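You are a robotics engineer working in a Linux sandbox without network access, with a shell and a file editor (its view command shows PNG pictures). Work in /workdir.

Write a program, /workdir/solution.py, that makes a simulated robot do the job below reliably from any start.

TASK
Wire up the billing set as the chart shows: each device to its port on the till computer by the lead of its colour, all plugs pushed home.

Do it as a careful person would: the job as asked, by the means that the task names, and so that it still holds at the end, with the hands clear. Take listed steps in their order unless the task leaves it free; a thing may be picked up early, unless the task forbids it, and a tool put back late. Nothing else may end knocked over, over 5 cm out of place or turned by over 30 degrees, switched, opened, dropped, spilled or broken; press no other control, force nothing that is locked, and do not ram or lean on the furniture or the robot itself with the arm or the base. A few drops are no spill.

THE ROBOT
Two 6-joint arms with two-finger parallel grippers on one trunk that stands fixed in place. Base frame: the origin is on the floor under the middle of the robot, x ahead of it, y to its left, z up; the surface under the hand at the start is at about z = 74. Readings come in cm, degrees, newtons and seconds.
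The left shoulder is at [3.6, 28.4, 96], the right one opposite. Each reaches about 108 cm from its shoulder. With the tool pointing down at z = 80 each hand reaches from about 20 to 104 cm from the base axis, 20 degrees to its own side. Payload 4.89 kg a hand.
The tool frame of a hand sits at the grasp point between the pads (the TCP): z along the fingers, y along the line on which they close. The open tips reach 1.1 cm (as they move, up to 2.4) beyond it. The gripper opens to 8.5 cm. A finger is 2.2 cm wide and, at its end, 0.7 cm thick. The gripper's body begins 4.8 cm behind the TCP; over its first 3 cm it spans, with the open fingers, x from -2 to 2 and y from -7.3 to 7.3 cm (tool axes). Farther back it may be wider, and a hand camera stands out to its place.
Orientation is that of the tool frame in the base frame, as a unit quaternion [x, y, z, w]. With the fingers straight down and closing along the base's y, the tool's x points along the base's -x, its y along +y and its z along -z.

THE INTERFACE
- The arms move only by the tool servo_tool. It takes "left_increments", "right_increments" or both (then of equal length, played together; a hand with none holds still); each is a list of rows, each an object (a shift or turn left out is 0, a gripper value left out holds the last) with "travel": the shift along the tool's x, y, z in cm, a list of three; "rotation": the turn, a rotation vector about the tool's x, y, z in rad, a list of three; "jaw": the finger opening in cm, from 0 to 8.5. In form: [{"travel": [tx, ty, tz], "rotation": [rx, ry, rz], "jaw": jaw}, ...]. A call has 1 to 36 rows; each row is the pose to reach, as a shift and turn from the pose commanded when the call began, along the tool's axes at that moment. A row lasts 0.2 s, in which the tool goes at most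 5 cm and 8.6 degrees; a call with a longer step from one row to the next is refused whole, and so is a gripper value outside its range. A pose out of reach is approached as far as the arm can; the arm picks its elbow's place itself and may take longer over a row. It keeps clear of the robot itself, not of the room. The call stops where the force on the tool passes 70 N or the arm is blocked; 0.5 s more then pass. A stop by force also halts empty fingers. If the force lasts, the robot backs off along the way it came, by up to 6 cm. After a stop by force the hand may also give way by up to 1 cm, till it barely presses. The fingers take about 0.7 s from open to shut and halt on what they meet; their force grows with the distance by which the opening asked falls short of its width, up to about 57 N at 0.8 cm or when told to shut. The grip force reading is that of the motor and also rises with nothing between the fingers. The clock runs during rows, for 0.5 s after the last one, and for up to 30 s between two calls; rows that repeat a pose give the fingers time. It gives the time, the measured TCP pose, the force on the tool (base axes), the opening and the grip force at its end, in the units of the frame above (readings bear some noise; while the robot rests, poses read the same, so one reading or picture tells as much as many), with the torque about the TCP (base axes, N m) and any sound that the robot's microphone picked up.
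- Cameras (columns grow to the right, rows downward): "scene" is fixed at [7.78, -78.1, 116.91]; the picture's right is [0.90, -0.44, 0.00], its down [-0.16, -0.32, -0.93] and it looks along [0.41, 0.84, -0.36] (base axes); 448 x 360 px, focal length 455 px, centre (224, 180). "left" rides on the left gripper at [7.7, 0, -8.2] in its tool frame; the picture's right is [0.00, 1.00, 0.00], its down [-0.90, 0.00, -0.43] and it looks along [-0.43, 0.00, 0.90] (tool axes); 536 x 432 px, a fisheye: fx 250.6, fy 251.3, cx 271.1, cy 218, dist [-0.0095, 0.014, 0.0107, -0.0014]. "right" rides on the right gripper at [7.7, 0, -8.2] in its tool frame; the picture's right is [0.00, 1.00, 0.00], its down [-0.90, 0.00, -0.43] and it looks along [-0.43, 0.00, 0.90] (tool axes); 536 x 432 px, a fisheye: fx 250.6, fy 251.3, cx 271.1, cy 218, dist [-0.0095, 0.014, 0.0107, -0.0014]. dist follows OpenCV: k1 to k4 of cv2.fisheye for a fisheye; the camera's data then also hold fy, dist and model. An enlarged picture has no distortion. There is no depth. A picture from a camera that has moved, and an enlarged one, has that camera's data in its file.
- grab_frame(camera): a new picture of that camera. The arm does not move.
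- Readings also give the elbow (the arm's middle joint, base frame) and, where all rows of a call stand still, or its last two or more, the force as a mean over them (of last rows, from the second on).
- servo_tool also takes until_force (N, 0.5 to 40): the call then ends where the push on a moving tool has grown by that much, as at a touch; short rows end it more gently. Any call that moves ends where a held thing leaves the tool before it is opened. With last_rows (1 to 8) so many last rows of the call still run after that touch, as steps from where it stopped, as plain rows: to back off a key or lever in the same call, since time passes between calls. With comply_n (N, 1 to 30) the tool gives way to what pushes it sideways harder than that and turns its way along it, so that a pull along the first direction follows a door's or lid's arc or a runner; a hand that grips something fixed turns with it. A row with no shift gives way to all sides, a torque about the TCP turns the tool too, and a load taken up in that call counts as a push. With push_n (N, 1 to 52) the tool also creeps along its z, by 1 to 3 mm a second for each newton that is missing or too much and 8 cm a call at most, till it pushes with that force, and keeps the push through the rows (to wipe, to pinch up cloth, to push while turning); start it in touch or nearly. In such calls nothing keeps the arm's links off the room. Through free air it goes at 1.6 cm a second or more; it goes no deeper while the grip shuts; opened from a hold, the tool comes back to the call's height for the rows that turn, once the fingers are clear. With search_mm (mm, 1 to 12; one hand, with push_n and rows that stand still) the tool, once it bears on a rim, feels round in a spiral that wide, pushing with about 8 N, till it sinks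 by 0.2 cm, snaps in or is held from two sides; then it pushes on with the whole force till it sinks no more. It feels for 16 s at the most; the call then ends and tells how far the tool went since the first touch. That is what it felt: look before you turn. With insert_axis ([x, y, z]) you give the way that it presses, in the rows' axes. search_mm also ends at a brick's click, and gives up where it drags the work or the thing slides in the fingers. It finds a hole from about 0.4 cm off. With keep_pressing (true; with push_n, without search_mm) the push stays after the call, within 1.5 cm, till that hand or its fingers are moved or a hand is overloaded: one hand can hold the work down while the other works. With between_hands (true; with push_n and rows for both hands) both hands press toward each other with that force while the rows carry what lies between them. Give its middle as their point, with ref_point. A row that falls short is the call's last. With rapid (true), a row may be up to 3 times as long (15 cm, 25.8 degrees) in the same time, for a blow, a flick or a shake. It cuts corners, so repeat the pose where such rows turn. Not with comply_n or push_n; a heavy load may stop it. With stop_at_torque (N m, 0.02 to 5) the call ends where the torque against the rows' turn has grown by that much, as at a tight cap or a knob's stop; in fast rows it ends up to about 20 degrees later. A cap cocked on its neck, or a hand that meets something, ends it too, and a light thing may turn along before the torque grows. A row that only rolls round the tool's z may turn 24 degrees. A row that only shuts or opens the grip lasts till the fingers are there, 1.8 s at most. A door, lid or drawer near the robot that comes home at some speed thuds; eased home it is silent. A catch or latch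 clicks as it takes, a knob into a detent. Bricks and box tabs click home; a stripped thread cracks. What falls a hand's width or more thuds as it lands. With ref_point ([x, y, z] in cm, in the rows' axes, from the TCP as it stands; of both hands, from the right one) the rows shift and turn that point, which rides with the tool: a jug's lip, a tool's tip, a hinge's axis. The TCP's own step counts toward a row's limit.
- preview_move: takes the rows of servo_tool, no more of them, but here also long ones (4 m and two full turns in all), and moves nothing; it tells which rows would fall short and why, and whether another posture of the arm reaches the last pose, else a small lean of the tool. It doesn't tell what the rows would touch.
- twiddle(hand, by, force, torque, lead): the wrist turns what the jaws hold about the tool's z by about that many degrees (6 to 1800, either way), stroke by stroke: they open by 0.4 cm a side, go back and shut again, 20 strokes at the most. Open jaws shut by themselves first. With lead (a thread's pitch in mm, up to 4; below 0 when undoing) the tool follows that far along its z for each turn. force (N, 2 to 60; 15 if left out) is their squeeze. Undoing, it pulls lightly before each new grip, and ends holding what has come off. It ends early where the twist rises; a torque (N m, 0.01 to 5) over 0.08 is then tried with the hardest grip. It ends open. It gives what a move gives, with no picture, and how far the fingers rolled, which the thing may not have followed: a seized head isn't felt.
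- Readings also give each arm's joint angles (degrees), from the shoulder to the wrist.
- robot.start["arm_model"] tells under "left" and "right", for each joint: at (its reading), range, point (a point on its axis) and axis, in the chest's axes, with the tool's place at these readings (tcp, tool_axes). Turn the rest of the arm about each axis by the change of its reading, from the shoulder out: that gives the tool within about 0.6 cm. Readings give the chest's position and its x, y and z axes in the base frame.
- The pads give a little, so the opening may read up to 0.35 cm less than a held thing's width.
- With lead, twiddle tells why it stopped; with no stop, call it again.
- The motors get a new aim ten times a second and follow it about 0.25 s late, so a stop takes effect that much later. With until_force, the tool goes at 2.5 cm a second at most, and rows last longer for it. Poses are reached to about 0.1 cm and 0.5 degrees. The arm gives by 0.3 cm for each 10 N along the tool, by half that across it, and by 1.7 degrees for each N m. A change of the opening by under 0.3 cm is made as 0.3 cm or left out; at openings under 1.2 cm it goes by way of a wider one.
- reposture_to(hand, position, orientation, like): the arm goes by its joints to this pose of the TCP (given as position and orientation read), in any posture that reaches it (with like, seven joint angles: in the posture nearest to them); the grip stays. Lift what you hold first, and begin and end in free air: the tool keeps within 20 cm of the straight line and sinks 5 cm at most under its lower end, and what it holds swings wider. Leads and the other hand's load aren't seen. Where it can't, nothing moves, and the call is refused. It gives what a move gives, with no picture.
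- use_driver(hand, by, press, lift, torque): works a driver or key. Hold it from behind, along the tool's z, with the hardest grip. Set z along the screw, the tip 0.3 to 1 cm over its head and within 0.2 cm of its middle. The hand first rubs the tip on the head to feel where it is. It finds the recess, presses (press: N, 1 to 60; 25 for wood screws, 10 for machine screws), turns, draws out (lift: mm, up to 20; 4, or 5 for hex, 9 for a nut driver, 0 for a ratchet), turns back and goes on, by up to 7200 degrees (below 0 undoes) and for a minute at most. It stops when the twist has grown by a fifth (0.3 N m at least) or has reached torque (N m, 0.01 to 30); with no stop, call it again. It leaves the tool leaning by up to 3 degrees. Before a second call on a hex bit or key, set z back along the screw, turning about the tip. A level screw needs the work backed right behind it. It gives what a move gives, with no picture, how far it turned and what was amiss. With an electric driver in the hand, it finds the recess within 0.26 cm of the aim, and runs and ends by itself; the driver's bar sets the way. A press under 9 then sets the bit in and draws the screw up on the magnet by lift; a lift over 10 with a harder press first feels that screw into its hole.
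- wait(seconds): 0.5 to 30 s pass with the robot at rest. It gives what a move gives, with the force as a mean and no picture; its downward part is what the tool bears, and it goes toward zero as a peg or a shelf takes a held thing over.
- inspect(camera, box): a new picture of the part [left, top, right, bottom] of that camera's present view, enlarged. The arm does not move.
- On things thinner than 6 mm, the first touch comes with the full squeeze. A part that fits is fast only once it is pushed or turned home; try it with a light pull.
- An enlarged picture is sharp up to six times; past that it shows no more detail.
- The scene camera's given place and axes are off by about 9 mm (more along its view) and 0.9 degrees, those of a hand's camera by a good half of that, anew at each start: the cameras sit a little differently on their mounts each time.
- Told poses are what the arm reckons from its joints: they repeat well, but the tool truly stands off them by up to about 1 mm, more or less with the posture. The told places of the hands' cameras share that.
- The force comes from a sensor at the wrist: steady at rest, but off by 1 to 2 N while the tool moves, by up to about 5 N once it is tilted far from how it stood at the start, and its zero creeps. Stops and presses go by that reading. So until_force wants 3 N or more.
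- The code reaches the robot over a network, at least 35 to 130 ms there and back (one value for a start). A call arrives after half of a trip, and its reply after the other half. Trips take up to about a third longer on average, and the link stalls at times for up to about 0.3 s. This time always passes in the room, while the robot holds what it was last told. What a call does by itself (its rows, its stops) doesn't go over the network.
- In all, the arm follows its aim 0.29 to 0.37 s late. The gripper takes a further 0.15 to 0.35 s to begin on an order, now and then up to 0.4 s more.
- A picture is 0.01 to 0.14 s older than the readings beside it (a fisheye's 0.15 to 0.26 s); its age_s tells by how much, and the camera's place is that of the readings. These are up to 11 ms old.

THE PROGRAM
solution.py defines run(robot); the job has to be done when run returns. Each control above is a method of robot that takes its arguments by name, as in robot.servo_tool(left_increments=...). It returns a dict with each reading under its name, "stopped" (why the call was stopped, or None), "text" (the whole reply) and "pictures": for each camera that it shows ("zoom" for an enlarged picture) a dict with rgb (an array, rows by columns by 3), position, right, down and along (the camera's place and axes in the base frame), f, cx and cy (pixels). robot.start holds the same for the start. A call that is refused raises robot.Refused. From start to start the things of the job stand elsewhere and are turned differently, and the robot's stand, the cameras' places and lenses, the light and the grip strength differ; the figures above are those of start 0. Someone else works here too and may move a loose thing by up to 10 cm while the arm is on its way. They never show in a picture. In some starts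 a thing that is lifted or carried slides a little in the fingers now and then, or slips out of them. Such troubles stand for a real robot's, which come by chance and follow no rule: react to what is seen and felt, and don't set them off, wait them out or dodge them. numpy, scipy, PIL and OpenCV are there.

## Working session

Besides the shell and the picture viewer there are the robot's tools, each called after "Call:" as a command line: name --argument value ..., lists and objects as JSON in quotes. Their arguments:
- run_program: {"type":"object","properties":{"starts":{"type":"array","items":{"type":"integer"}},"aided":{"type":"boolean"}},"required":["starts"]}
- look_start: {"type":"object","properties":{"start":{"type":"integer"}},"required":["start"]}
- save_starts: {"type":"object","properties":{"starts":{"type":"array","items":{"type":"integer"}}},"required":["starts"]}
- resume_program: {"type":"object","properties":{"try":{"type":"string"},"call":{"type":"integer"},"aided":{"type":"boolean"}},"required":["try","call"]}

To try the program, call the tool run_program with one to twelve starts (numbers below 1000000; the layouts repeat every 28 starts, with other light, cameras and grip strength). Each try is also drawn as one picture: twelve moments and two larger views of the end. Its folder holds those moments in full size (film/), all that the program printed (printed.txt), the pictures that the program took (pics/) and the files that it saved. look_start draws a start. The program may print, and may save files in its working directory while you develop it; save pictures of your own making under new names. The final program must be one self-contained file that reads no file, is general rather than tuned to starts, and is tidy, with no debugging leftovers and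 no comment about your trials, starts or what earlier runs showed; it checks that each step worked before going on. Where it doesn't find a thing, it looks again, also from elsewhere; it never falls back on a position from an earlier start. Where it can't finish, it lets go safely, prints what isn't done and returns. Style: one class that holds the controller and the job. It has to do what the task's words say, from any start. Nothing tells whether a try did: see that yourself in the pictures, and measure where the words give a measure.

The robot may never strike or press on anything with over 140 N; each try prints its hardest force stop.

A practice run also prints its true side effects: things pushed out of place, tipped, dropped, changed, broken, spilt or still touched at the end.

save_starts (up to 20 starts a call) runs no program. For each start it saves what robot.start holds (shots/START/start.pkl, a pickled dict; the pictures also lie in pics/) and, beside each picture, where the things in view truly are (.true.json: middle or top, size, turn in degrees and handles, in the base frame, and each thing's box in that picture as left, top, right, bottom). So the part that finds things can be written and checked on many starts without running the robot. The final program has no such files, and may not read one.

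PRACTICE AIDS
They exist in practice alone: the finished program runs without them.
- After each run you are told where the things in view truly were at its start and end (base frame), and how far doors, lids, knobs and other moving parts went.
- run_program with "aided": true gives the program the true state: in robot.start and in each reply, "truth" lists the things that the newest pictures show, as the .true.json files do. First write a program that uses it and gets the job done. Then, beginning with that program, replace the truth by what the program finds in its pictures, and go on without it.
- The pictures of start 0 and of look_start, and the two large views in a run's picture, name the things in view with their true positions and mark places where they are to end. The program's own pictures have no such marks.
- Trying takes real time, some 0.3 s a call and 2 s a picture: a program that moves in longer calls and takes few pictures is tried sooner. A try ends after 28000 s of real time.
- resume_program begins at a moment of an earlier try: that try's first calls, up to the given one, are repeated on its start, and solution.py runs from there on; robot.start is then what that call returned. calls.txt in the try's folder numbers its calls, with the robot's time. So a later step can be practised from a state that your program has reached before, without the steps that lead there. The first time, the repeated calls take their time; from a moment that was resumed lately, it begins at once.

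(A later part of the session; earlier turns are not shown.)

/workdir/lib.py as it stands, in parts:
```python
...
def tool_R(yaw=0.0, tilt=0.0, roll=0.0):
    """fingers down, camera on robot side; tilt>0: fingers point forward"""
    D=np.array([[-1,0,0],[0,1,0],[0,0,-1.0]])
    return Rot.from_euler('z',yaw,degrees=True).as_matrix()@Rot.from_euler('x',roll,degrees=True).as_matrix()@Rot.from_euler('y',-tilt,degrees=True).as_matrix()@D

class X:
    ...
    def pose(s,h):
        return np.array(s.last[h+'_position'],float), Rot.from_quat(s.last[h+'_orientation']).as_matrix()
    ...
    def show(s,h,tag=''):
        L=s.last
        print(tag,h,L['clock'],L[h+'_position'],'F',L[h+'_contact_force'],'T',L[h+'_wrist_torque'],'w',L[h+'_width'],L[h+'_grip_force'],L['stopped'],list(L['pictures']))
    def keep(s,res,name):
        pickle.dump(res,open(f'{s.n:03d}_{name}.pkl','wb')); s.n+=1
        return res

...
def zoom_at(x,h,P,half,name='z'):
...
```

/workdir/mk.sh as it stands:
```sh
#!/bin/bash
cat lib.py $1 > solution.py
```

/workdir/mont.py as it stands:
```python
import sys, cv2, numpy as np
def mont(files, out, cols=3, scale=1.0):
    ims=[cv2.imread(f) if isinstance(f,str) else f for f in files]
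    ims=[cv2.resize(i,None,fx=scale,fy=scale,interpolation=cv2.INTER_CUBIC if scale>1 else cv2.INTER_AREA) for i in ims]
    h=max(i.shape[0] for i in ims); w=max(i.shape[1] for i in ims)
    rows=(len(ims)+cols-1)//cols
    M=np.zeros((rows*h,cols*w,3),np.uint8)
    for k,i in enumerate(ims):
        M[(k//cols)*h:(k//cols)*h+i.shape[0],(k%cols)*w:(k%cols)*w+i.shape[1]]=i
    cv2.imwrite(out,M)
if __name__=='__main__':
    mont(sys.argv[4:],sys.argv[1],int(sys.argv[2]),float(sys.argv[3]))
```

View /workdir/view/a.png

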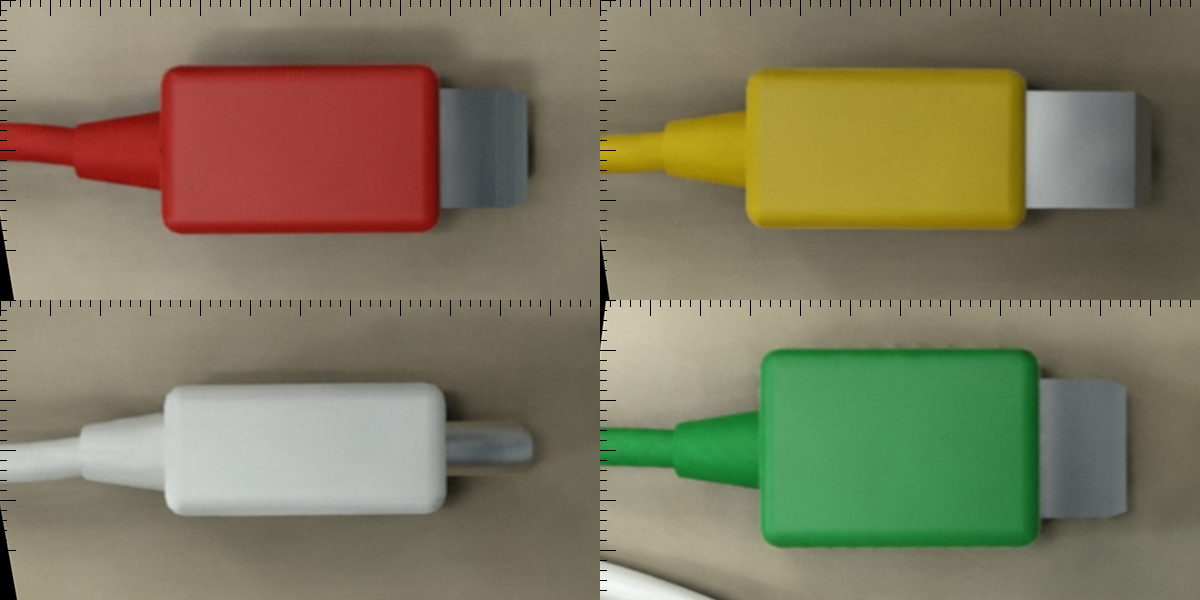

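```bash
cd /workdir; cat >> lib.py <<'E'

class Y(X):
    """tracks the commanded pose"""
    def __init__(s,robot):
        super().__init__(robot); s.cmd={h:s.pose(h) for h in('left','right')}
    def go(s,h,p=None,R=None,jaw=None,step=4.0,ang=8.0,hold=0,**kw):
        p0,R0=s.cmd[h]
        p=p0 if p is None else np.array(p,float); R=R0 if R is None else R
        t=R0.T@(p-p0); rv=Rot.from_matrix(R0.T@R).as_rotvec()
        n=max(1,int(np.ceil(max(np.linalg.norm(t)/step,np.degrees(np.linalg.norm(rv))/ang))))
        rows=[dict(travel=list(t*k/n),rotation=list(rv*k/n)) for k in range(1,n+1)]
        if jaw is not None:
            for r in rows: r['jaw']=jaw
        rows+= [rows[-1]]*hold
        s.last=s.r.servo_tool(**{h+'_increments':rows},**kw)
        s.cmd[h]=s.pose(h) if s.last['stopped'] or 'push_n' in kw else (p,R)
        s.show(h,str(np.round(p,2)))
        for l in s.last['text'].split('\n'):
            if not l.startswith(('left','right','clock','chest')): print('   >>',l)
        return s.last
    def plugs(s,h,col):
        r=s.r.grab_frame(camera='scene')
        P=[t for t in r['truth'] if t['name']==col+' plug']; print([(t['centre'],t['yaw'],t['tilt']) for t in P])
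        return P
DIM={'red':(1.7,1.1,.9),'blue':(1.7,1.1,.9),'green':(2.0,1.2,.9),'yellow':(1.6,1.4,1.3),'white':(1.3,1.3,.9)}
E
cat > e4.py <<'E'
def one(x,h,col,S,dy=0,dz=0):
    P=x.plugs(h,col); t=max(P,key=lambda t:t['centre'][1]*(1 if h=='left' else -1))
    w,th,tl=DIM[col]
    yaw=(t['yaw']+90+180)%360-180; u=np.array([np.cos(np.radians(yaw)),np.sin(np.radians(yaw)),0])
    C=np.array(t['centre'])-u*(tl-.9)/2; C[2]=74+th/2
    R=tool_R(yaw,10); tip=C-u*.2; tip[2]=74.35; G=tip-R[:,2]*2.43
    x.go(h,G+[0,0,5],R,jaw=w+1.4)
    zoom_at(x,h,C,60,'pre')
    x.go(h,G,R,step=2)
    x.go(h,jaw=0,hold=3)
    p,Rm=x.pose(h); rel=Rm.T@(C+u*1.4-p)
    zoom_at(x,h,C,50,'grip')
    x.go(h,G+[0,0,8],R)
    R=tool_R(0,10); E=np.array(S)-R@rel+[0,dy,dz]
    x.go(h,E+[-6,0,6],R)
    x.go(h,E+[-tl-3,0,0],R)
    zoom_at(x,h,np.array(S)-[3,0,0],50,'hold')
    x.go(h,E+[-tl-.5,0,0],R,hold=1)
    zoom_at(x,h,np.array(S)-[1.5,0,0],50,'near')
    for d in np.arange(-tl,1.1,.2):
        x.go(h,E+[d,0,0],R,hold=2)
        if abs(x.last[h+'_contact_force'][0])>40: break
    zoom_at(x,h,np.array(S)-[1,0,0],50,'in')
    x.go(h,E+[0,0,0],R,hold=2)
    x.go(h,E+[-.2,0,0],R,hold=2)
    x.go(h,E+[0,0,0],R,jaw=w+1,hold=2)
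    x.go(h,E+[-1,0,8],R)
    zoom_at(x,h,np.array(S)-[1,0,0],50,'done')
    x.plugs(h,col)
def run(robot):
    x=Y(robot)
    x.go('left',[36,35,100],tool_R())
    x.go('right',[36,-20,95],tool_R())
    one(x,'right','red',[51.37,8.17,76.13])
    x.go('right',[36,-35,95],tool_R())
    one(x,'left','green',[51.37,-3.83,76.13])
E
./mk.sh e4.py
```

```text
(no output)
```

Call:
run_program --starts '[0]' --aided true

```text
start 0: the program ran to its end; ended at 69 s after 61 calls; force stops 0; side effects: none; picture: runs/007_start0/film.png
truly, at the start (base frame, cm): blue lead middle [42.8, 2.9, 74.3]; blue plug middle [37.6, 24.1, 74.5], turned 5.0 degrees; blue plug middle [48.9, -18.2, 74.5], turned -166.0 degrees; red lead middle [26.8, -5.5, 74.3]; red plug middle [27.2, 16.6, 74.5], turned -1.0 degrees; red plug middle [26.6, -27.6, 74.5], turned 179.0 degrees; green lead middle [39.9, -1.7, 74.4]; green plug middle [45.4, 19.6, 74.6], turned -15.0 degrees; green plug middle [39.6, -23.1, 74.6], turned -164.0 degrees; yellow lead middle [31.8, -3.5, 74.3]; yellow plug middle [31.6, 18.8, 74.7], turned 1.0 degrees; yellow plug middle [32.0, -25.8, 74.7], turned -179.0 degrees; white lead middle [37.0, -7.2, 74.3]; white plug middle [37.2, 14.9, 74.6], turned -1.0 degrees; white plug middle [36.8, -29.3, 74.6], turned 179.0 degrees; bar code reader middle [59.2, 15.8, 80.7], turned -90.0 degrees
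truly, at the end (base frame, cm): blue lead middle [42.8, 2.9, 74.3]; blue plug middle [37.6, 24.1, 74.5], turned 5.0 degrees; blue plug middle [48.9, -18.2, 74.5], turned -166.0 degrees; red lead middle [33.4, 10.0, 74.8]; red plug middle [26.4, 27.0, 74.5], turned -3.0 degrees; red plug middle [50.0, 8.1, 76.2], turned -90.0 degrees; green lead middle [38.9, -7.1, 74.8]; green plug middle [50.1, -3.9, 76.2], turned -90.0 degrees; green plug middle [39.4, -25.5, 74.6], turned -170.0 degrees; yellow lead middle [31.8, -3.5, 74.3]; yellow plug middle [31.6, 18.8, 74.7], turned 1.0 degrees; yellow plug middle [32.0, -25.8, 74.7], turned -179.0 degrees; white lead middle [36.0, -7.3, 74.3]; white plug middle [37.1, 14.8, 74.6], turned -8.0 degrees; white plug middle [36.8, -29.3, 74.6], turned -180.0 degrees; till computer middle [57.7, 0.1, 76.7], turned -90.0 degrees
([45.4, 19.6, 74.6], -15.0, 90), ([39.6, -23.1, 74.6], -164.0, 90)]
[45.24 19.   81.74] left 42.0 [45.17, 18.92, 81.75] F [0.3, 0.3, 0.6] T [-0.05, 0.04, 0.0] w 3.4 0.1 None []
[45.24 19.   76.74] left 43.4 [45.17, 18.98, 76.75] F [0.6, 0.5, 0.7] T [-0.07, 0.08, 0.0] w 3.4 0.1 None []
[45.24 19.   76.74] left 45.2 [45.18, 18.98, 76.75] F [0.7, 0.3, 0.7] T [-0.06, 0.11, 0.01] w 2.0 56.2 None []
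[45.24 19.   84.74] left 46.3 [45.18, 19.0, 84.74] F [0.6, 0.3, -0.8] T [-0.02, 0.06, 0.0] w 2.0 56.9 None []
[43.32 -3.78 84.28] left 48.9 [43.3, -3.8, 84.3] F [-0.1, 0.8, 0.1] T [-0.07, -0.04, -0.02] w 2.0 56.4 None []
[45.42 -3.78 78.28] left 50.0 [45.36, -3.81, 78.31] F [0.8, -0.2, 0.6] T [0.03, 0.11, 0.01] w 2.0 56.2 None []
[47.92 -3.78 78.28] left 51.1 [47.87, -3.78, 78.28] F [0.0, 0.0, -0.1] T [0.03, -0.01, 0.0] w 2.0 56.3 None []
[48.42 -3.78 78.28] left 52.4 [48.37, -3.78, 78.29] F [0.2, -0.2, 0.5] T [0.05, 0.03, 0.01] w 2.0 56.6 None []
[48.62 -3.78 78.28] left 53.6 [48.47, -3.81, 78.34] F [-3.4, 0.1, 1.0] T [-0.06, 0.0, -0.02] w 2.0 56.7 None []
[48.82 -3.78 78.28] left 54.9 [48.56, -3.82, 78.35] F [-6.0, 1.8, 0.7] T [-0.07, 0.16, 0.01] w 2.0 56.5 None []
[49.02 -3.78 78.28] left 56.1 [48.63, -3.84, 78.35] F [-9.4, 0.3, 1.4] T [-0.01, 0.22, 0.01] w 2.0 56.8 None []
[49.22 -3.78 78.28] left 57.4 [48.83, -3.86, 78.36] F [-11.8, 0.3, 1.8] T [-0.02, 0.18, -0.01] w 2.0 57.2 None []
[49.42 -3.78 78.28] left 58.6 [48.88, -3.87, 78.35] F [-13.4, 0.6, 2.3] T [-0.07, 0.22, -0.01] w 2.0 57.0 None []
[49.62 -3.78 78.28] left 59.8 [48.9, -3.87, 78.36] F [-18.6, 0.2, 3.6] T [-0.03, 0.28, -0.01] w 2.0 56.5 None []
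[49.82 -3.78 78.28] left 61.0 [49.25, -3.87, 78.38] F [-13.5, -0.4, 2.2] T [-0.05, 0.33, -0.02] w 2.0 57.1 None []
[50.02 -3.78 78.28] left 62.3 [49.41, -3.89, 78.36] F [-15.3, 0.7, 3.5] T [0.02, 0.19, 0.05] w 2.0 57.0 None []
   >> heard: snap
[50.22 -3.78 78.28] left 63.5 [49.41, -3.89, 78.36] F [-21.1, 0.9, 4.9] T [0.09, 0.29, 0.06] w 2.0 56.9 None []
[49.32 -3.78 78.28] left 64.9 [49.38, -3.88, 78.32] F [2.7, -1.4, -0.3] T [-0.04, 0.06, -0.04] w 2.0 56.7 None []
[49.12 -3.78 78.28] left 66.1 [49.36, -3.86, 78.3] F [8.6, -2.0, -1.2] T [-0.05, -0.08, -0.06] w 2.0 56.5 None []
[49.32 -3.78 78.28] left 67.3 [49.29, -3.81, 78.3] F [0.6, -0.4, 0.4] T [0.06, 0.07, 0.02] w 2.95 0.1 None []
[48.32 -3.78 86.28] left 68.6 [48.28, -3.78, 86.3] F [0.4, 0.0, 0.1] T [0.01, 0.03, 0.0] w 2.95 0.0 None []
[([50.1, -3.9, 76.2], -90.0, 90), ([39.4, -25.5, 74.6], -170.0, 90)]
```

```bash
cd /workdir; d=$(ls -d runs/* | tail -1); sed 's/None \[\]//' $d/printed.txt | cut -c1-170; python3 - <<'E'
import cv2,glob,pickle
from mont import mont
d=sorted(glob.glob('runs/*'))[-1]
R=[pickle.load(open(f,'rb')) for f in sorted(glob.glob(d+'/*.pkl'))]
mont([r['pictures']['zoom']['rgb'][::-1,::-1,::-1].copy() for r in R],'view/a.png',6,0.6)
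E
```

```text
[ 36.  35. 100.] left 2.4 [35.98, 34.94, 99.89] F [1.4, 0.4, 0.7] T [-0.04, 0.19, -0.01] w 8.51 0.1 
[ 36. -20.  95.] right 4.1 [35.93, -20.0, 94.99] F [0.2, 0.4, 0.4] T [-0.06, 0.02, 0.01] w 8.51 0.0 
[([27.2, 16.6, 74.5], -1.0, 90), ([26.6, -27.6, 74.5], 179.0, 90)]
[ 26.61 -26.98  81.74] right 7.2 [26.54, -27.0, 81.78] F [0.3, 0.8, 1.1] T [-0.07, 0.06, -0.01] w 3.08 0.0 
[ 26.61 -26.98  76.74] right 8.7 [26.57, -26.97, 76.78] F [-0.3, 1.0, 1.2] T [-0.1, -0.04, 0.02] w 3.08 0.1 
[ 26.61 -26.98  76.74] right 10.7 [26.57, -26.97, 76.79] F [-0.2, 1.1, 1.3] T [-0.11, -0.02, 0.02] w 1.67 56.8 
[ 26.61 -26.98  84.74] right 12.7 [26.71, -26.88, 84.71] F [0.3, 0.3, 0.8] T [-0.02, 0.05, -0.02] w 1.67 57.0 
[43.33  8.12 84.36] right 16.5 [43.37, 8.1, 84.34] F [-0.2, -0.5, -0.8] T [0.08, -0.05, 0.02] w 1.73 57.0 
[45.43  8.12 78.36] right 17.6 [45.41, 8.13, 78.39] F [0.0, 0.0, -0.4] T [0.0, 0.01, 0.0] w 1.73 56.3 
[47.93  8.12 78.36] right 18.7 [47.88, 8.02, 78.38] F [1.0, 0.2, -0.3] T [-0.02, 0.13, 0.0] w 1.73 56.7 
[48.43  8.12 78.36] right 20.0 [48.42, 8.11, 78.42] F [0.0, 0.5, 0.3] T [-0.05, -0.02, -0.01] w 1.73 57.5 
[48.63  8.12 78.36] right 21.2 [48.54, 8.14, 78.44] F [-4.1, 0.0, 0.6] T [0.0, 0.01, -0.01] w 1.73 56.3 
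[48.83  8.12 78.36] right 22.5 [48.65, 8.16, 78.44] F [-5.4, 0.7, 0.7] T [0.16, 0.15, 0.05] w 1.73 56.5 
[49.03  8.12 78.36] right 23.7 [48.69, 8.18, 78.45] F [-8.9, 1.7, 1.6] T [0.09, 0.21, 0.05] w 1.67 57.4 
[49.23  8.12 78.36] right 25.0 [48.85, 8.21, 78.44] F [-10.8, 0.9, 1.3] T [0.02, 0.1, 0.03] w 1.67 56.1 
[49.43  8.12 78.36] right 26.2 [48.98, 8.17, 78.45] F [-13.4, 0.3, 2.5] T [0.04, 0.16, 0.01] w 1.67 56.9 
[49.63  8.12 78.36] right 27.4 [49.09, 8.17, 78.45] F [-14.8, 0.8, 2.7] T [0.05, 0.19, 0.03] w 1.67 56.8 
[49.83  8.12 78.36] right 28.7 [49.45, 8.15, 78.43] F [-10.1, 0.5, 1.6] T [0.02, 0.17, 0.02] w 1.67 56.6 
   >> heard: snap
[50.03  8.12 78.36] right 29.9 [49.46, 8.16, 78.44] F [-17.1, 1.4, 2.8] T [0.0, 0.22, -0.12] w 1.67 56.8 
[50.23  8.12 78.36] right 31.1 [49.47, 8.16, 78.44] F [-23.3, 0.6, 4.0] T [0.0, 0.27, -0.2] w 1.67 56.3 
[49.33  8.12 78.36] right 32.5 [49.43, 8.15, 78.41] F [1.7, 3.3, -0.8] T [-0.02, 0.06, 0.0] w 1.67 56.8 
[49.13  8.12 78.36] right 33.7 [49.36, 8.13, 78.43] F [6.8, 3.1, -1.0] T [-0.02, -0.03, 0.05] w 1.67 56.4 
[49.33  8.12 78.36] right 34.9 [49.36, 8.13, 78.42] F [0.2, 1.0, 0.3] T [-0.15, 0.06, -0.02] w 2.68 0.1 
[48.33  8.12 86.36] right 36.2 [48.34, 8.11, 86.46] F [0.6, 1.1, -0.4] T [-0.16, 0.05, -0.04] w 2.68 0.1 
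[([27.0, 27.1, 74.5], -36.0, 90), ([50.0, 8.1, 76.2], -90.0, 91)]
[ 36. -35.  95.] right 39.3 [35.96, -35.03, 95.06] F [-0.4, 0.0, 0.2] T [0.0, -0.05, 0.0] w 2.68 0.1 
[([45.4, 19.6, 74.6], -15.0, 90), ([39.6, -23.1, 74.6], -164.0, 90)]
[45.24 19.   81.74] left 42.0 [45.17, 18.92, 81.75] F [0.3, 0.3, 0.6] T [-0.05, 0.04, 0.0] w 3.4 0.1 
[45.24 19.   76.74] left 43.4 [45.17, 18.98, 76.75] F [0.6, 0.5, 0.7] T [-0.07, 0.08, 0.0] w 3.4 0.1 
[45.24 19.   76.74] left 45.2 [45.18, 18.98, 76.75] F [0.7, 0.3, 0.7] T [-0.06, 0.11, 0.01] w 2.0 56.2 
[45.24 19.   84.74] left 46.3 [45.18, 19.0, 84.74] F [0.6, 0.3, -0.8] T [-0.02, 0.06, 0.0] w 2.0 56.9 
[43.32 -3.78 84.28] left 48.9 [43.3, -3.8, 84.3] F [-0.1, 0.8, 0.1] T [-0.07, -0.04, -0.02] w 2.0 56.4 
[45.42 -3.78 78.28] left 50.0 [45.36, -3.81, 78.31] F [0.8, -0.2, 0.6] T [0.03, 0.11, 0.01] w 2.0 56.2 
[47.92 -3.78 78.28] left 51.1 [47.87, -3.78, 78.28] F [0.0, 0.0, -0.1] T [0.03, -0.01, 0.0] w 2.0 56.3 
[48.42 -3.78 78.28] left 52.4 [48.37, -3.78, 78.29] F [0.2, -0.2, 0.5] T [0.05, 0.03, 0.01] w 2.0 56.6 
[48.62 -3.78 78.28] left 53.6 [48.47, -3.81, 78.34] F [-3.4, 0.1, 1.0] T [-0.06, 0.0, -0.02] w 2.0 56.7 
[48.82 -3.78 78.28] left 54.9 [48.56, -3.82, 78.35] F [-6.0, 1.8, 0.7] T [-0.07, 0.16, 0.01] w 2.0 56.5 
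[49.02 -3.78 78.28] left 56.1 [48.63, -3.84, 78.35] F [-9.4, 0.3, 1.4] T [-0.01, 0.22, 0.01] w 2.0 56.8 
[49.22 -3.78 78.28] left 57.4 [48.83, -3.86, 78.36] F [-11.8, 0.3, 1.8] T [-0.02, 0.18, -0.01] w 2.0 57.2 
[49.42 -3.78 78.28] left 58.6 [48.88, -3.87, 78.35] F [-13.4, 0.6, 2.3] T [-0.07, 0.22, -0.01] w 2.0 57.0 
[49.62 -3.78 78.28] left 59.8 [48.9, -3.87, 78.36] F [-18.6, 0.2, 3.6] T [-0.03, 0.28, -0.01] w 2.0 56.5 
[49.82 -3.78 78.28] left 61.0 [49.25, -3.87, 78.38] F [-13.5, -0.4, 2.2] T [-0.05, 0.33, -0.02] w 2.0 57.1 
[50.02 -3.78 78.28] left 62.3 [49.41, -3.89, 78.36] F [-15.3, 0.7, 3.5] T [0.02, 0.19, 0.05] w 2.0 57.0 
   >> heard: snap
[50.22 -3.78 78.28] left 63.5 [49.41, -3.89, 78.36] F [-21.1, 0.9, 4.9] T [0.09, 0.29, 0.06] w 2.0 56.9 
[49.32 -3.78 78.28] left 64.9 [49.38, -3.88, 78.32] F [2.7, -1.4, -0.3] T [-0.04, 0.06, -0.04] w 2.0 56.7 
[49.12 -3.78 78.28] left 66.1 [49.36, -3.86, 78.3] F [8.6, -2.0, -1.2] T [-0.05, -0.08, -0.06] w 2.0 56.5 
[49.32 -3.78 78.28] left 67.3 [49.29, -3.81, 78.3] F [0.6, -0.4, 0.4] T [0.06, 0.07, 0.02] w 2.95 0.1 
[48.32 -3.78 86.28] left 68.6 [48.28, -3.78, 86.3] F [0.4, 0.0, 0.1] T [0.01, 0.03, 0.0] w 2.95 0.0 
[([50.1, -3.9, 76.2], -90.0, 90), ([39.4, -25.5, 74.6], -170.0, 90)]
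```

View /workdir/view/a.png

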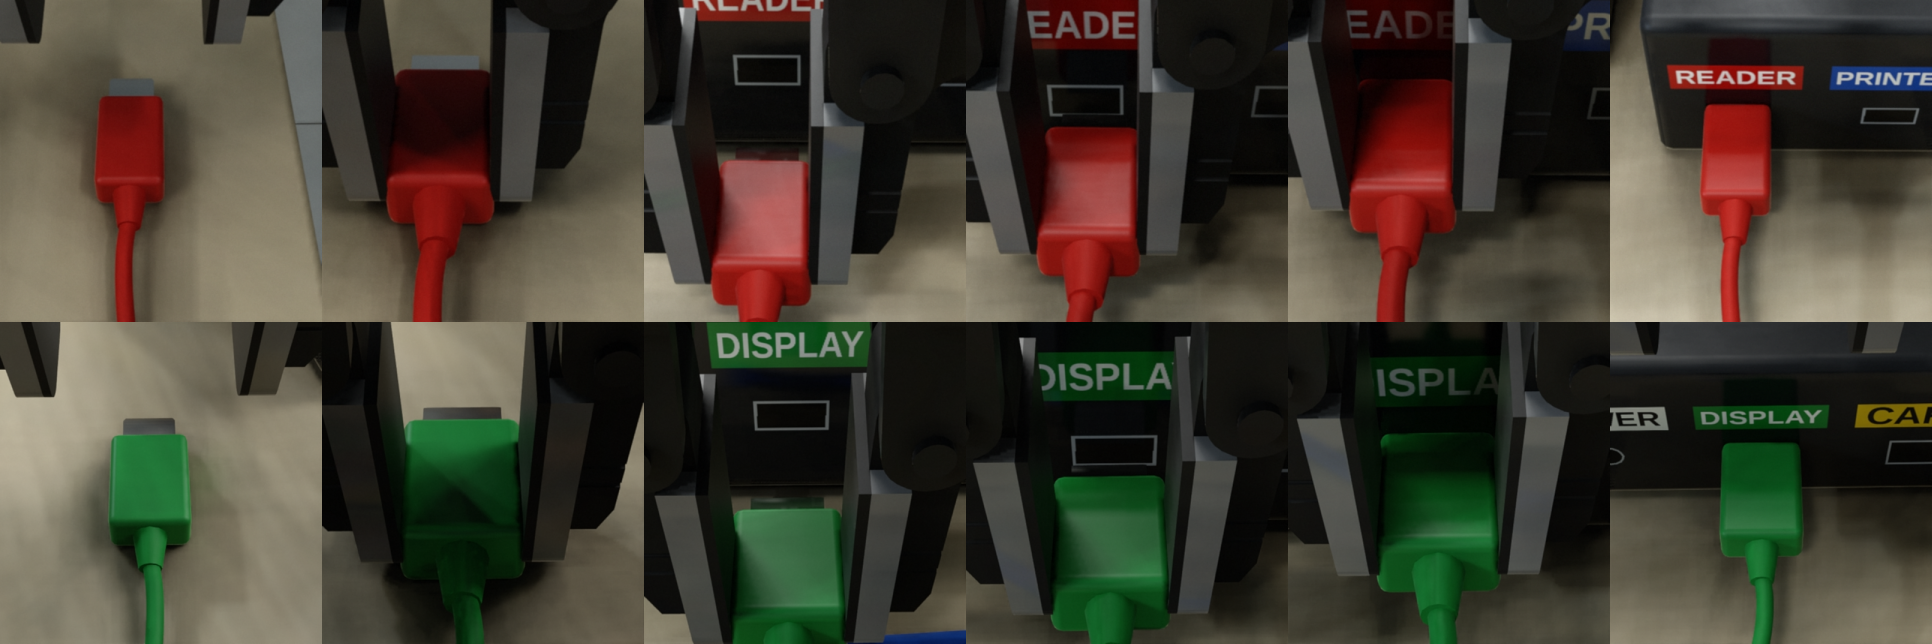

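```bash
cd /workdir; d=runs/007_start0; ls $d/film; python3 mont.py view/a.png 4 1.0 $(ls $d/film/* | sed -n '3p;4p;5p;6p;7p;9p;10p;12p')
```

```text
00_0s.png
01_4s.png
02_17s.png
03_22s.png
04_29s.png
05_36s.png
06_39s.png
07_51s.png
08_56s.png
09_62s.png
10_69s.png
11_69s.png
```

View /workdir/view/a.png

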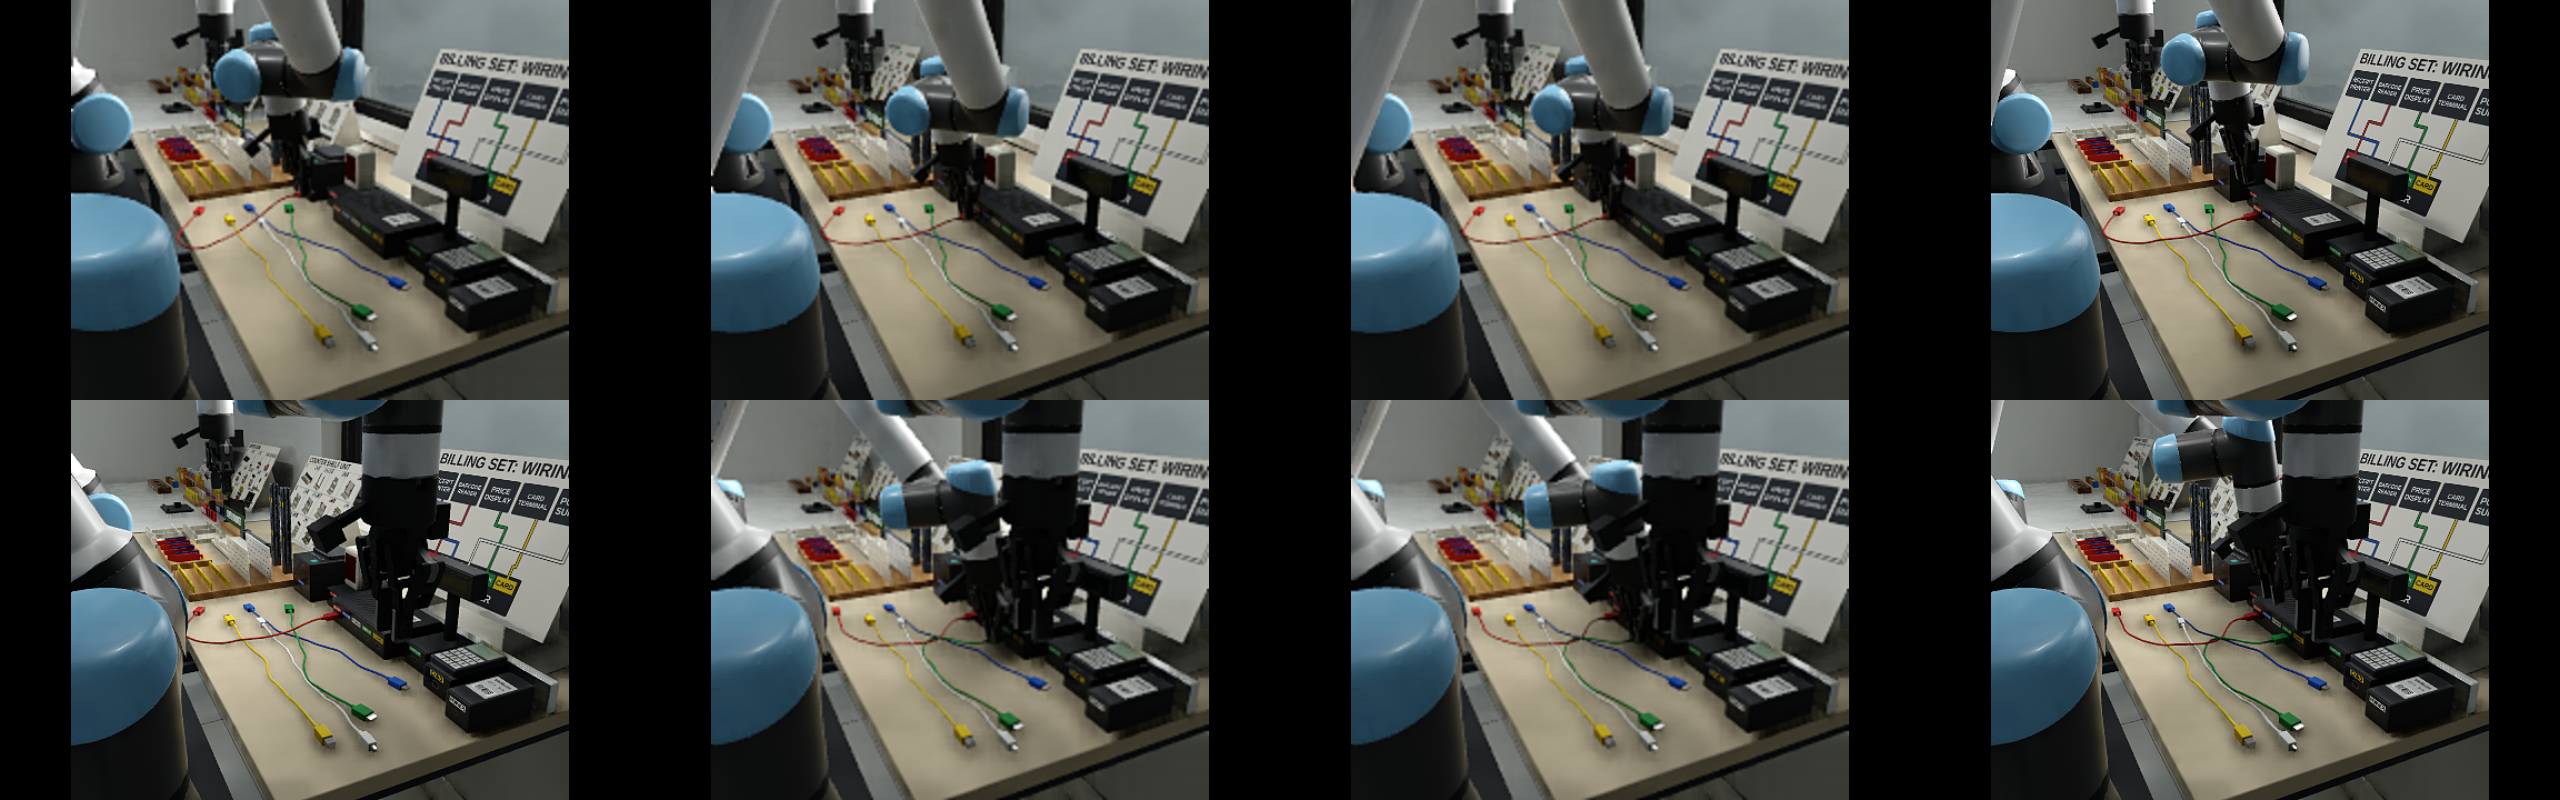

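```bash
cd /workdir; sed -n 1,16p runs/007_start0/calls.txt | tr '\n' ';'; cat > e5.py <<'E'
def run(robot):
    x=Y(robot); h='right'
    print(robot.start.keys())
    R=tool_R(0,10); E=np.array([49.43,8.15,78.43])
    for dy,dz in((0.1,0),(.16,0),(.22,0),(-.16,0),(0,.12),(0,.2),(0,-.2),(0,.28),(.13,.13)):
        print('---',dy,dz)
        x.go(h,E+[-1.4,dy,dz],R,hold=1)
        x.go(h,E+[-.45,dy,dz],R,step=.3,hold=1)
    print('--- search')
    x.go(h,E+[-1.2,.3,.25],R,hold=1)
    ax=list(R.T@[1,0,0])
    r=robot.servo_tool(right_increments=[dict(travel=[0,0,0])]*5,push_n=30,search_mm=5,insert_axis=ax)
    print(r['text'],{k:v for k,v in r.items() if not k.startswith(('left','right','chest','text'))})
E
./mk.sh e5.py
```

```text
1 2.4 s servo_tool;2 4.1 s servo_tool;3 4.1 s grab_frame;4 7.2 s servo_tool;5 7.4 s inspect;6 8.7 s servo_tool;7 10.7 s servo_tool;8 10.8 s inspect;9 12.7 s servo_tool;10 16.5 s servo_tool;11 17.6 s servo_tool;12 17.6 s inspect;13 18.7 s servo_tool;14 18.7 s inspect;15 20.0 s servo_tool;16 21.2 s servo_tool;
```

Call:
resume_program --try "runs/007_start0" --call 13

```text
start 0: the program ran to its end; ended at 62 s after 20 calls; force stops 0; side effects: bw red lead b is still touched; picture: runs/008_start0/film.png
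truly, at the start (base frame, cm): blue lead middle [42.8, 2.9, 74.3]; blue plug middle [37.6, 24.1, 74.5], turned 5.0 degrees; blue plug middle [48.9, -18.2, 74.5], turned -166.0 degrees; red lead middle [26.8, -5.5, 74.3]; red plug middle [27.2, 16.6, 74.5], turned -1.0 degrees; red plug middle [26.6, -27.6, 74.5], turned 179.0 degrees; green lead middle [39.9, -1.7, 74.4]; green plug middle [45.4, 19.6, 74.6], turned -15.0 degrees; green plug middle [39.6, -23.1, 74.6], turned -164.0 degrees; yellow lead middle [31.8, -3.5, 74.3]; yellow plug middle [31.6, 18.8, 74.7], turned 1.0 degrees; yellow plug middle [32.0, -25.8, 74.7], turned -179.0 degrees; white lead middle [37.0, -7.2, 74.3]; white plug middle [37.2, 14.9, 74.6], turned -1.0 degrees; white plug middle [36.8, -29.3, 74.6], turned 179.0 degrees; bar code reader middle [59.2, 15.8, 80.7], turned -90.0 degrees
truly, at the end (base frame, cm): blue lead middle [42.8, 2.9, 74.3]; blue plug middle [37.6, 24.1, 74.5], turned 5.0 degrees; blue plug middle [48.9, -18.2, 74.5], turned -166.0 degrees; red lead middle [30.5, 12.2, 75.1]; red plug middle [27.0, 27.1, 74.5], turned -36.0 degrees; red plug middle [49.2, 8.0, 77.1], turned -92.0 degrees; green lead middle [39.9, -1.7, 74.4]; green plug middle [45.4, 19.6, 74.6], turned -15.0 degrees; green plug middle [39.6, -23.1, 74.6], turned -164.0 degrees; yellow lead middle [31.8, -3.5, 74.3]; yellow plug middle [31.6, 18.8, 74.7], turned 1.0 degrees; yellow plug middle [32.0, -25.8, 74.7], turned -179.0 degrees; white lead middle [37.0, -7.2, 74.3]; white plug middle [37.2, 14.9, 74.6], turned -1.0 degrees; white plug middle [36.8, -29.3, 74.6], turned 179.0 degrees; till computer middle [57.5, -0.7, 76.7], turned -91.0 degrees
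05, 0.09, 0.02] w 1.67 56.6 None []
[48.98  7.99 78.43] right 29.4 [48.76, 8.17, 78.42] F [-7.1, 3.4, 0.1] T [0.06, 0.08, 0.08] w 1.67 56.7 None []
--- 0 0.12
[48.03  8.15 78.55] right 30.4 [48.13, 8.26, 78.5] F [1.0, -0.4, -0.2] T [0.06, 0.13, 0.02] w 1.67 56.9 None []
[48.98  8.15 78.55] right 32.1 [48.82, 8.25, 78.42] F [-5.8, -0.3, -0.6] T [0.01, 0.16, -0.01] w 1.67 56.3 None []
--- 0 0.2
[48.03  8.15 78.63] right 33.1 [48.14, 8.24, 78.64] F [0.5, 0.3, -0.2] T [-0.04, 0.07, 0.01] w 1.67 57.1 None []
[48.98  8.15 78.63] right 34.7 [48.79, 8.24, 78.46] F [-5.5, -0.4, -1.0] T [-0.05, 0.17, -0.02] w 1.67 56.7 None []
--- 0 -0.2
[48.03  8.15 78.23] right 35.9 [48.12, 8.22, 78.16] F [0.2, 0.4, 0.2] T [-0.05, 0.02, 0.0] w 1.67 57.1 None []
[48.98  8.15 78.23] right 37.5 [48.67, 8.26, 78.18] F [-9.8, 0.6, 2.0] T [-0.19, 0.25, -0.09] w 1.67 56.9 None []
--- 0 0.28
[48.03  8.15 78.71] right 38.6 [48.16, 8.21, 78.67] F [1.2, 0.3, -0.9] T [-0.03, 0.14, -0.01] w 1.67 56.7 None []
[48.98  8.15 78.71] right 40.2 [48.72, 8.27, 78.65] F [-9.1, -0.6, 0.7] T [0.0, 0.05, -0.05] w 1.67 57.3 None []
--- 0.13 0.13
[48.03  8.28 78.56] right 41.2 [48.09, 8.34, 78.56] F [0.1, 0.6, -0.1] T [-0.1, 0.0, -0.01] w 1.67 56.3 None []
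[48.98  8.28 78.56] right 42.9 [48.74, 8.41, 78.5] F [-7.6, 0.8, 1.2] T [-0.02, 0.2, 0.04] w 1.67 56.6 None []
--- search
[48.23  8.45 78.68] right 43.9 [48.36, 8.49, 78.64] F [0.2, 0.4, -0.9] T [-0.04, 0.01, -0.01] w 1.67 57.1 None []
clock: 61.6
left_position: [35.94, 34.95, 100.01]
left_orientation: [0.0, 1.0, 0.0, 0.0]
left_contact_force: [0.4, 0.1, -0.2]
left_mean force: [0.61, -0.19, 0.14]
left_wrist_torque: [-0.02, 0.04, 0.0]
left_width: 8.51
left_grip_force: 0.1
left_joint angles: [-12.6, -28.7, 0.0, 132.1, 103.3, 90.0, -12.6]
left_elbow: [-13.8, 36.91, 133.29]
right_position: [49.24, 8.01, 79.23]
right_orientation: [0.012, 1.0, -0.01, 0.011]
right_contact_force: [-10.3, -1.7, 3.5]
right_mean force: [-9.74, 0.76, 0.89]
right_wrist_torque: [-0.13, 0.1, -0.01]
right_width: 1.67
right_grip_force: 56.9
right_joint angles: [38.0, 37.4, 0.0, 94.9, 132.6, 91.6, 39.5]
right_elbow: [25.89, -25.49, 129.79]
right joints allow a turn about the tool's z of: [130.0, -210.0]
the right tool went since the first touch: [0.5, -0.54, 0.64]
chest position: [-0.03, -0.03, 96.02]
chest axes: [[1.0, 0.0, 0.0003], [0.0, 1.0, 0.0001], [-0.0003, -0.0001, 1.0]] {'stopped': None, 'clock': 61.6, 'the right tool went since the first touch': [0.5, -0.54, 0.64], 'pictures': {}}
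```

```bash
cd /workdir; head -14 runs/008_start0/printed.txt | cut -c1-400
```

```text
dict_keys(['stopped', 'text', 'clock', 'left_position', 'left_orientation', 'left_contact_force', 'left_wrist_torque', 'left_width', 'left_grip_force', 'left_joint angles', 'left_elbow', 'right_position', 'right_orientation', 'right_contact_force', 'right_wrist_torque', 'right_width', 'right_grip_force', 'right_joint angles', 'right_elbow', "right joints allow a turn about the tool's z of", 'chest
--- 0.1 0
[48.03  8.25 78.43] right 19.7 [48.06, 8.35, 78.39] F [0.4, -0.3, 0.0] T [0.05, 0.06, 0.0] w 1.73 56.8 None []
[48.98  8.25 78.43] right 21.4 [48.71, 8.3, 78.43] F [-9.6, -1.7, 2.6] T [-0.15, 0.14, -0.06] w 1.73 56.7 None []
--- 0.16 0
[48.03  8.31 78.43] right 22.4 [48.12, 8.37, 78.46] F [1.1, -0.4, -0.3] T [0.07, 0.16, 0.03] w 1.73 56.6 None []
[48.98  8.31 78.43] right 24.0 [48.75, 8.32, 78.41] F [-7.4, -2.7, 2.1] T [-0.1, 0.12, -0.09] w 1.73 56.3 None []
--- 0.22 0
[48.03  8.37 78.43] right 25.1 [48.14, 8.41, 78.41] F [0.3, -0.1, -0.2] T [0.02, 0.04, 0.02] w 1.73 56.8 None []
[48.98  8.37 78.43] right 26.7 [48.6, 8.47, 78.36] F [-11.6, -0.2, 2.0] T [0.07, 0.28, 0.09] w 1.67 57.2 None []
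--- -0.16 0
[48.03  7.99 78.43] right 27.7 [48.12, 8.08, 78.37] F [0.6, -0.4, -0.2] T [0.05, 0.09, 0.02] w 1.67 56.6 None []
[48.98  7.99 78.43] right 29.4 [48.76, 8.17, 78.42] F [-7.1, 3.4, 0.1] T [0.06, 0.08, 0.08] w 1.67 56.7 None []
--- 0 0.12
```

```bash
cd /workdir; cat >> lib.py <<'E'
def both(x,poses,jaw=None,hold=1):
    n=1; D={}
    for h,(p,R) in poses.items():
        p0,R0=x.cmd[h]; t=R0.T@(np.array(p,float)-p0); rv=Rot.from_matrix(R0.T@R).as_rotvec(); D[h]=(t,rv)
        n=max(n,int(np.ceil(max(np.linalg.norm(t)/4,np.degrees(np.linalg.norm(rv))/8))))
    kw={}
    for h,(t,rv) in D.items():
        rows=[dict(travel=list(t*k/n),rotation=list(rv*k/n)) for k in range(1,n+1)]
        if jaw is not None:
            for r in rows: r['jaw']=jaw
        kw[h+'_increments']=rows+[rows[-1]]*hold
        x.cmd[h]=(np.array(poses[h][0],float),poses[h][1])
    x.last=x.r.servo_tool(**kw)
    for h in poses:
        if np.linalg.norm(x.pose(h)[0]-poses[h][0])>.3 or x.last['stopped']: x.show(h,'SHORT')
E
cat > e6.py <<'E'
def run(robot):
    x=Y(robot)
    both(x,{'left':([40,14,97],tool_R(0,30)),'right':([40,-14,97],tool_R(0,30))})
    for h,s in(('left',1),('right',-1)): zoom_at(x,h,[55,s*14,77],150,'first')
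    ym=np.mean([t['centre'][1] for t in x.r.grab_frame(camera='scene')['truth'] if 'plug' in t['name']])
    both(x,{'left':([44,ym+17,95],tool_R()),'right':([44,ym-17,95],tool_R())})
    for h,s in(('left',1),('right',-1)):
        zoom_at(x,h,[41,ym+s*17,74],150,'survey')
        r=x.r.grab_frame(camera=h); r['pose']=x.pose(h); x.keep(r,'fish')
E
./mk.sh e6.py
```

```text
(no output)
```

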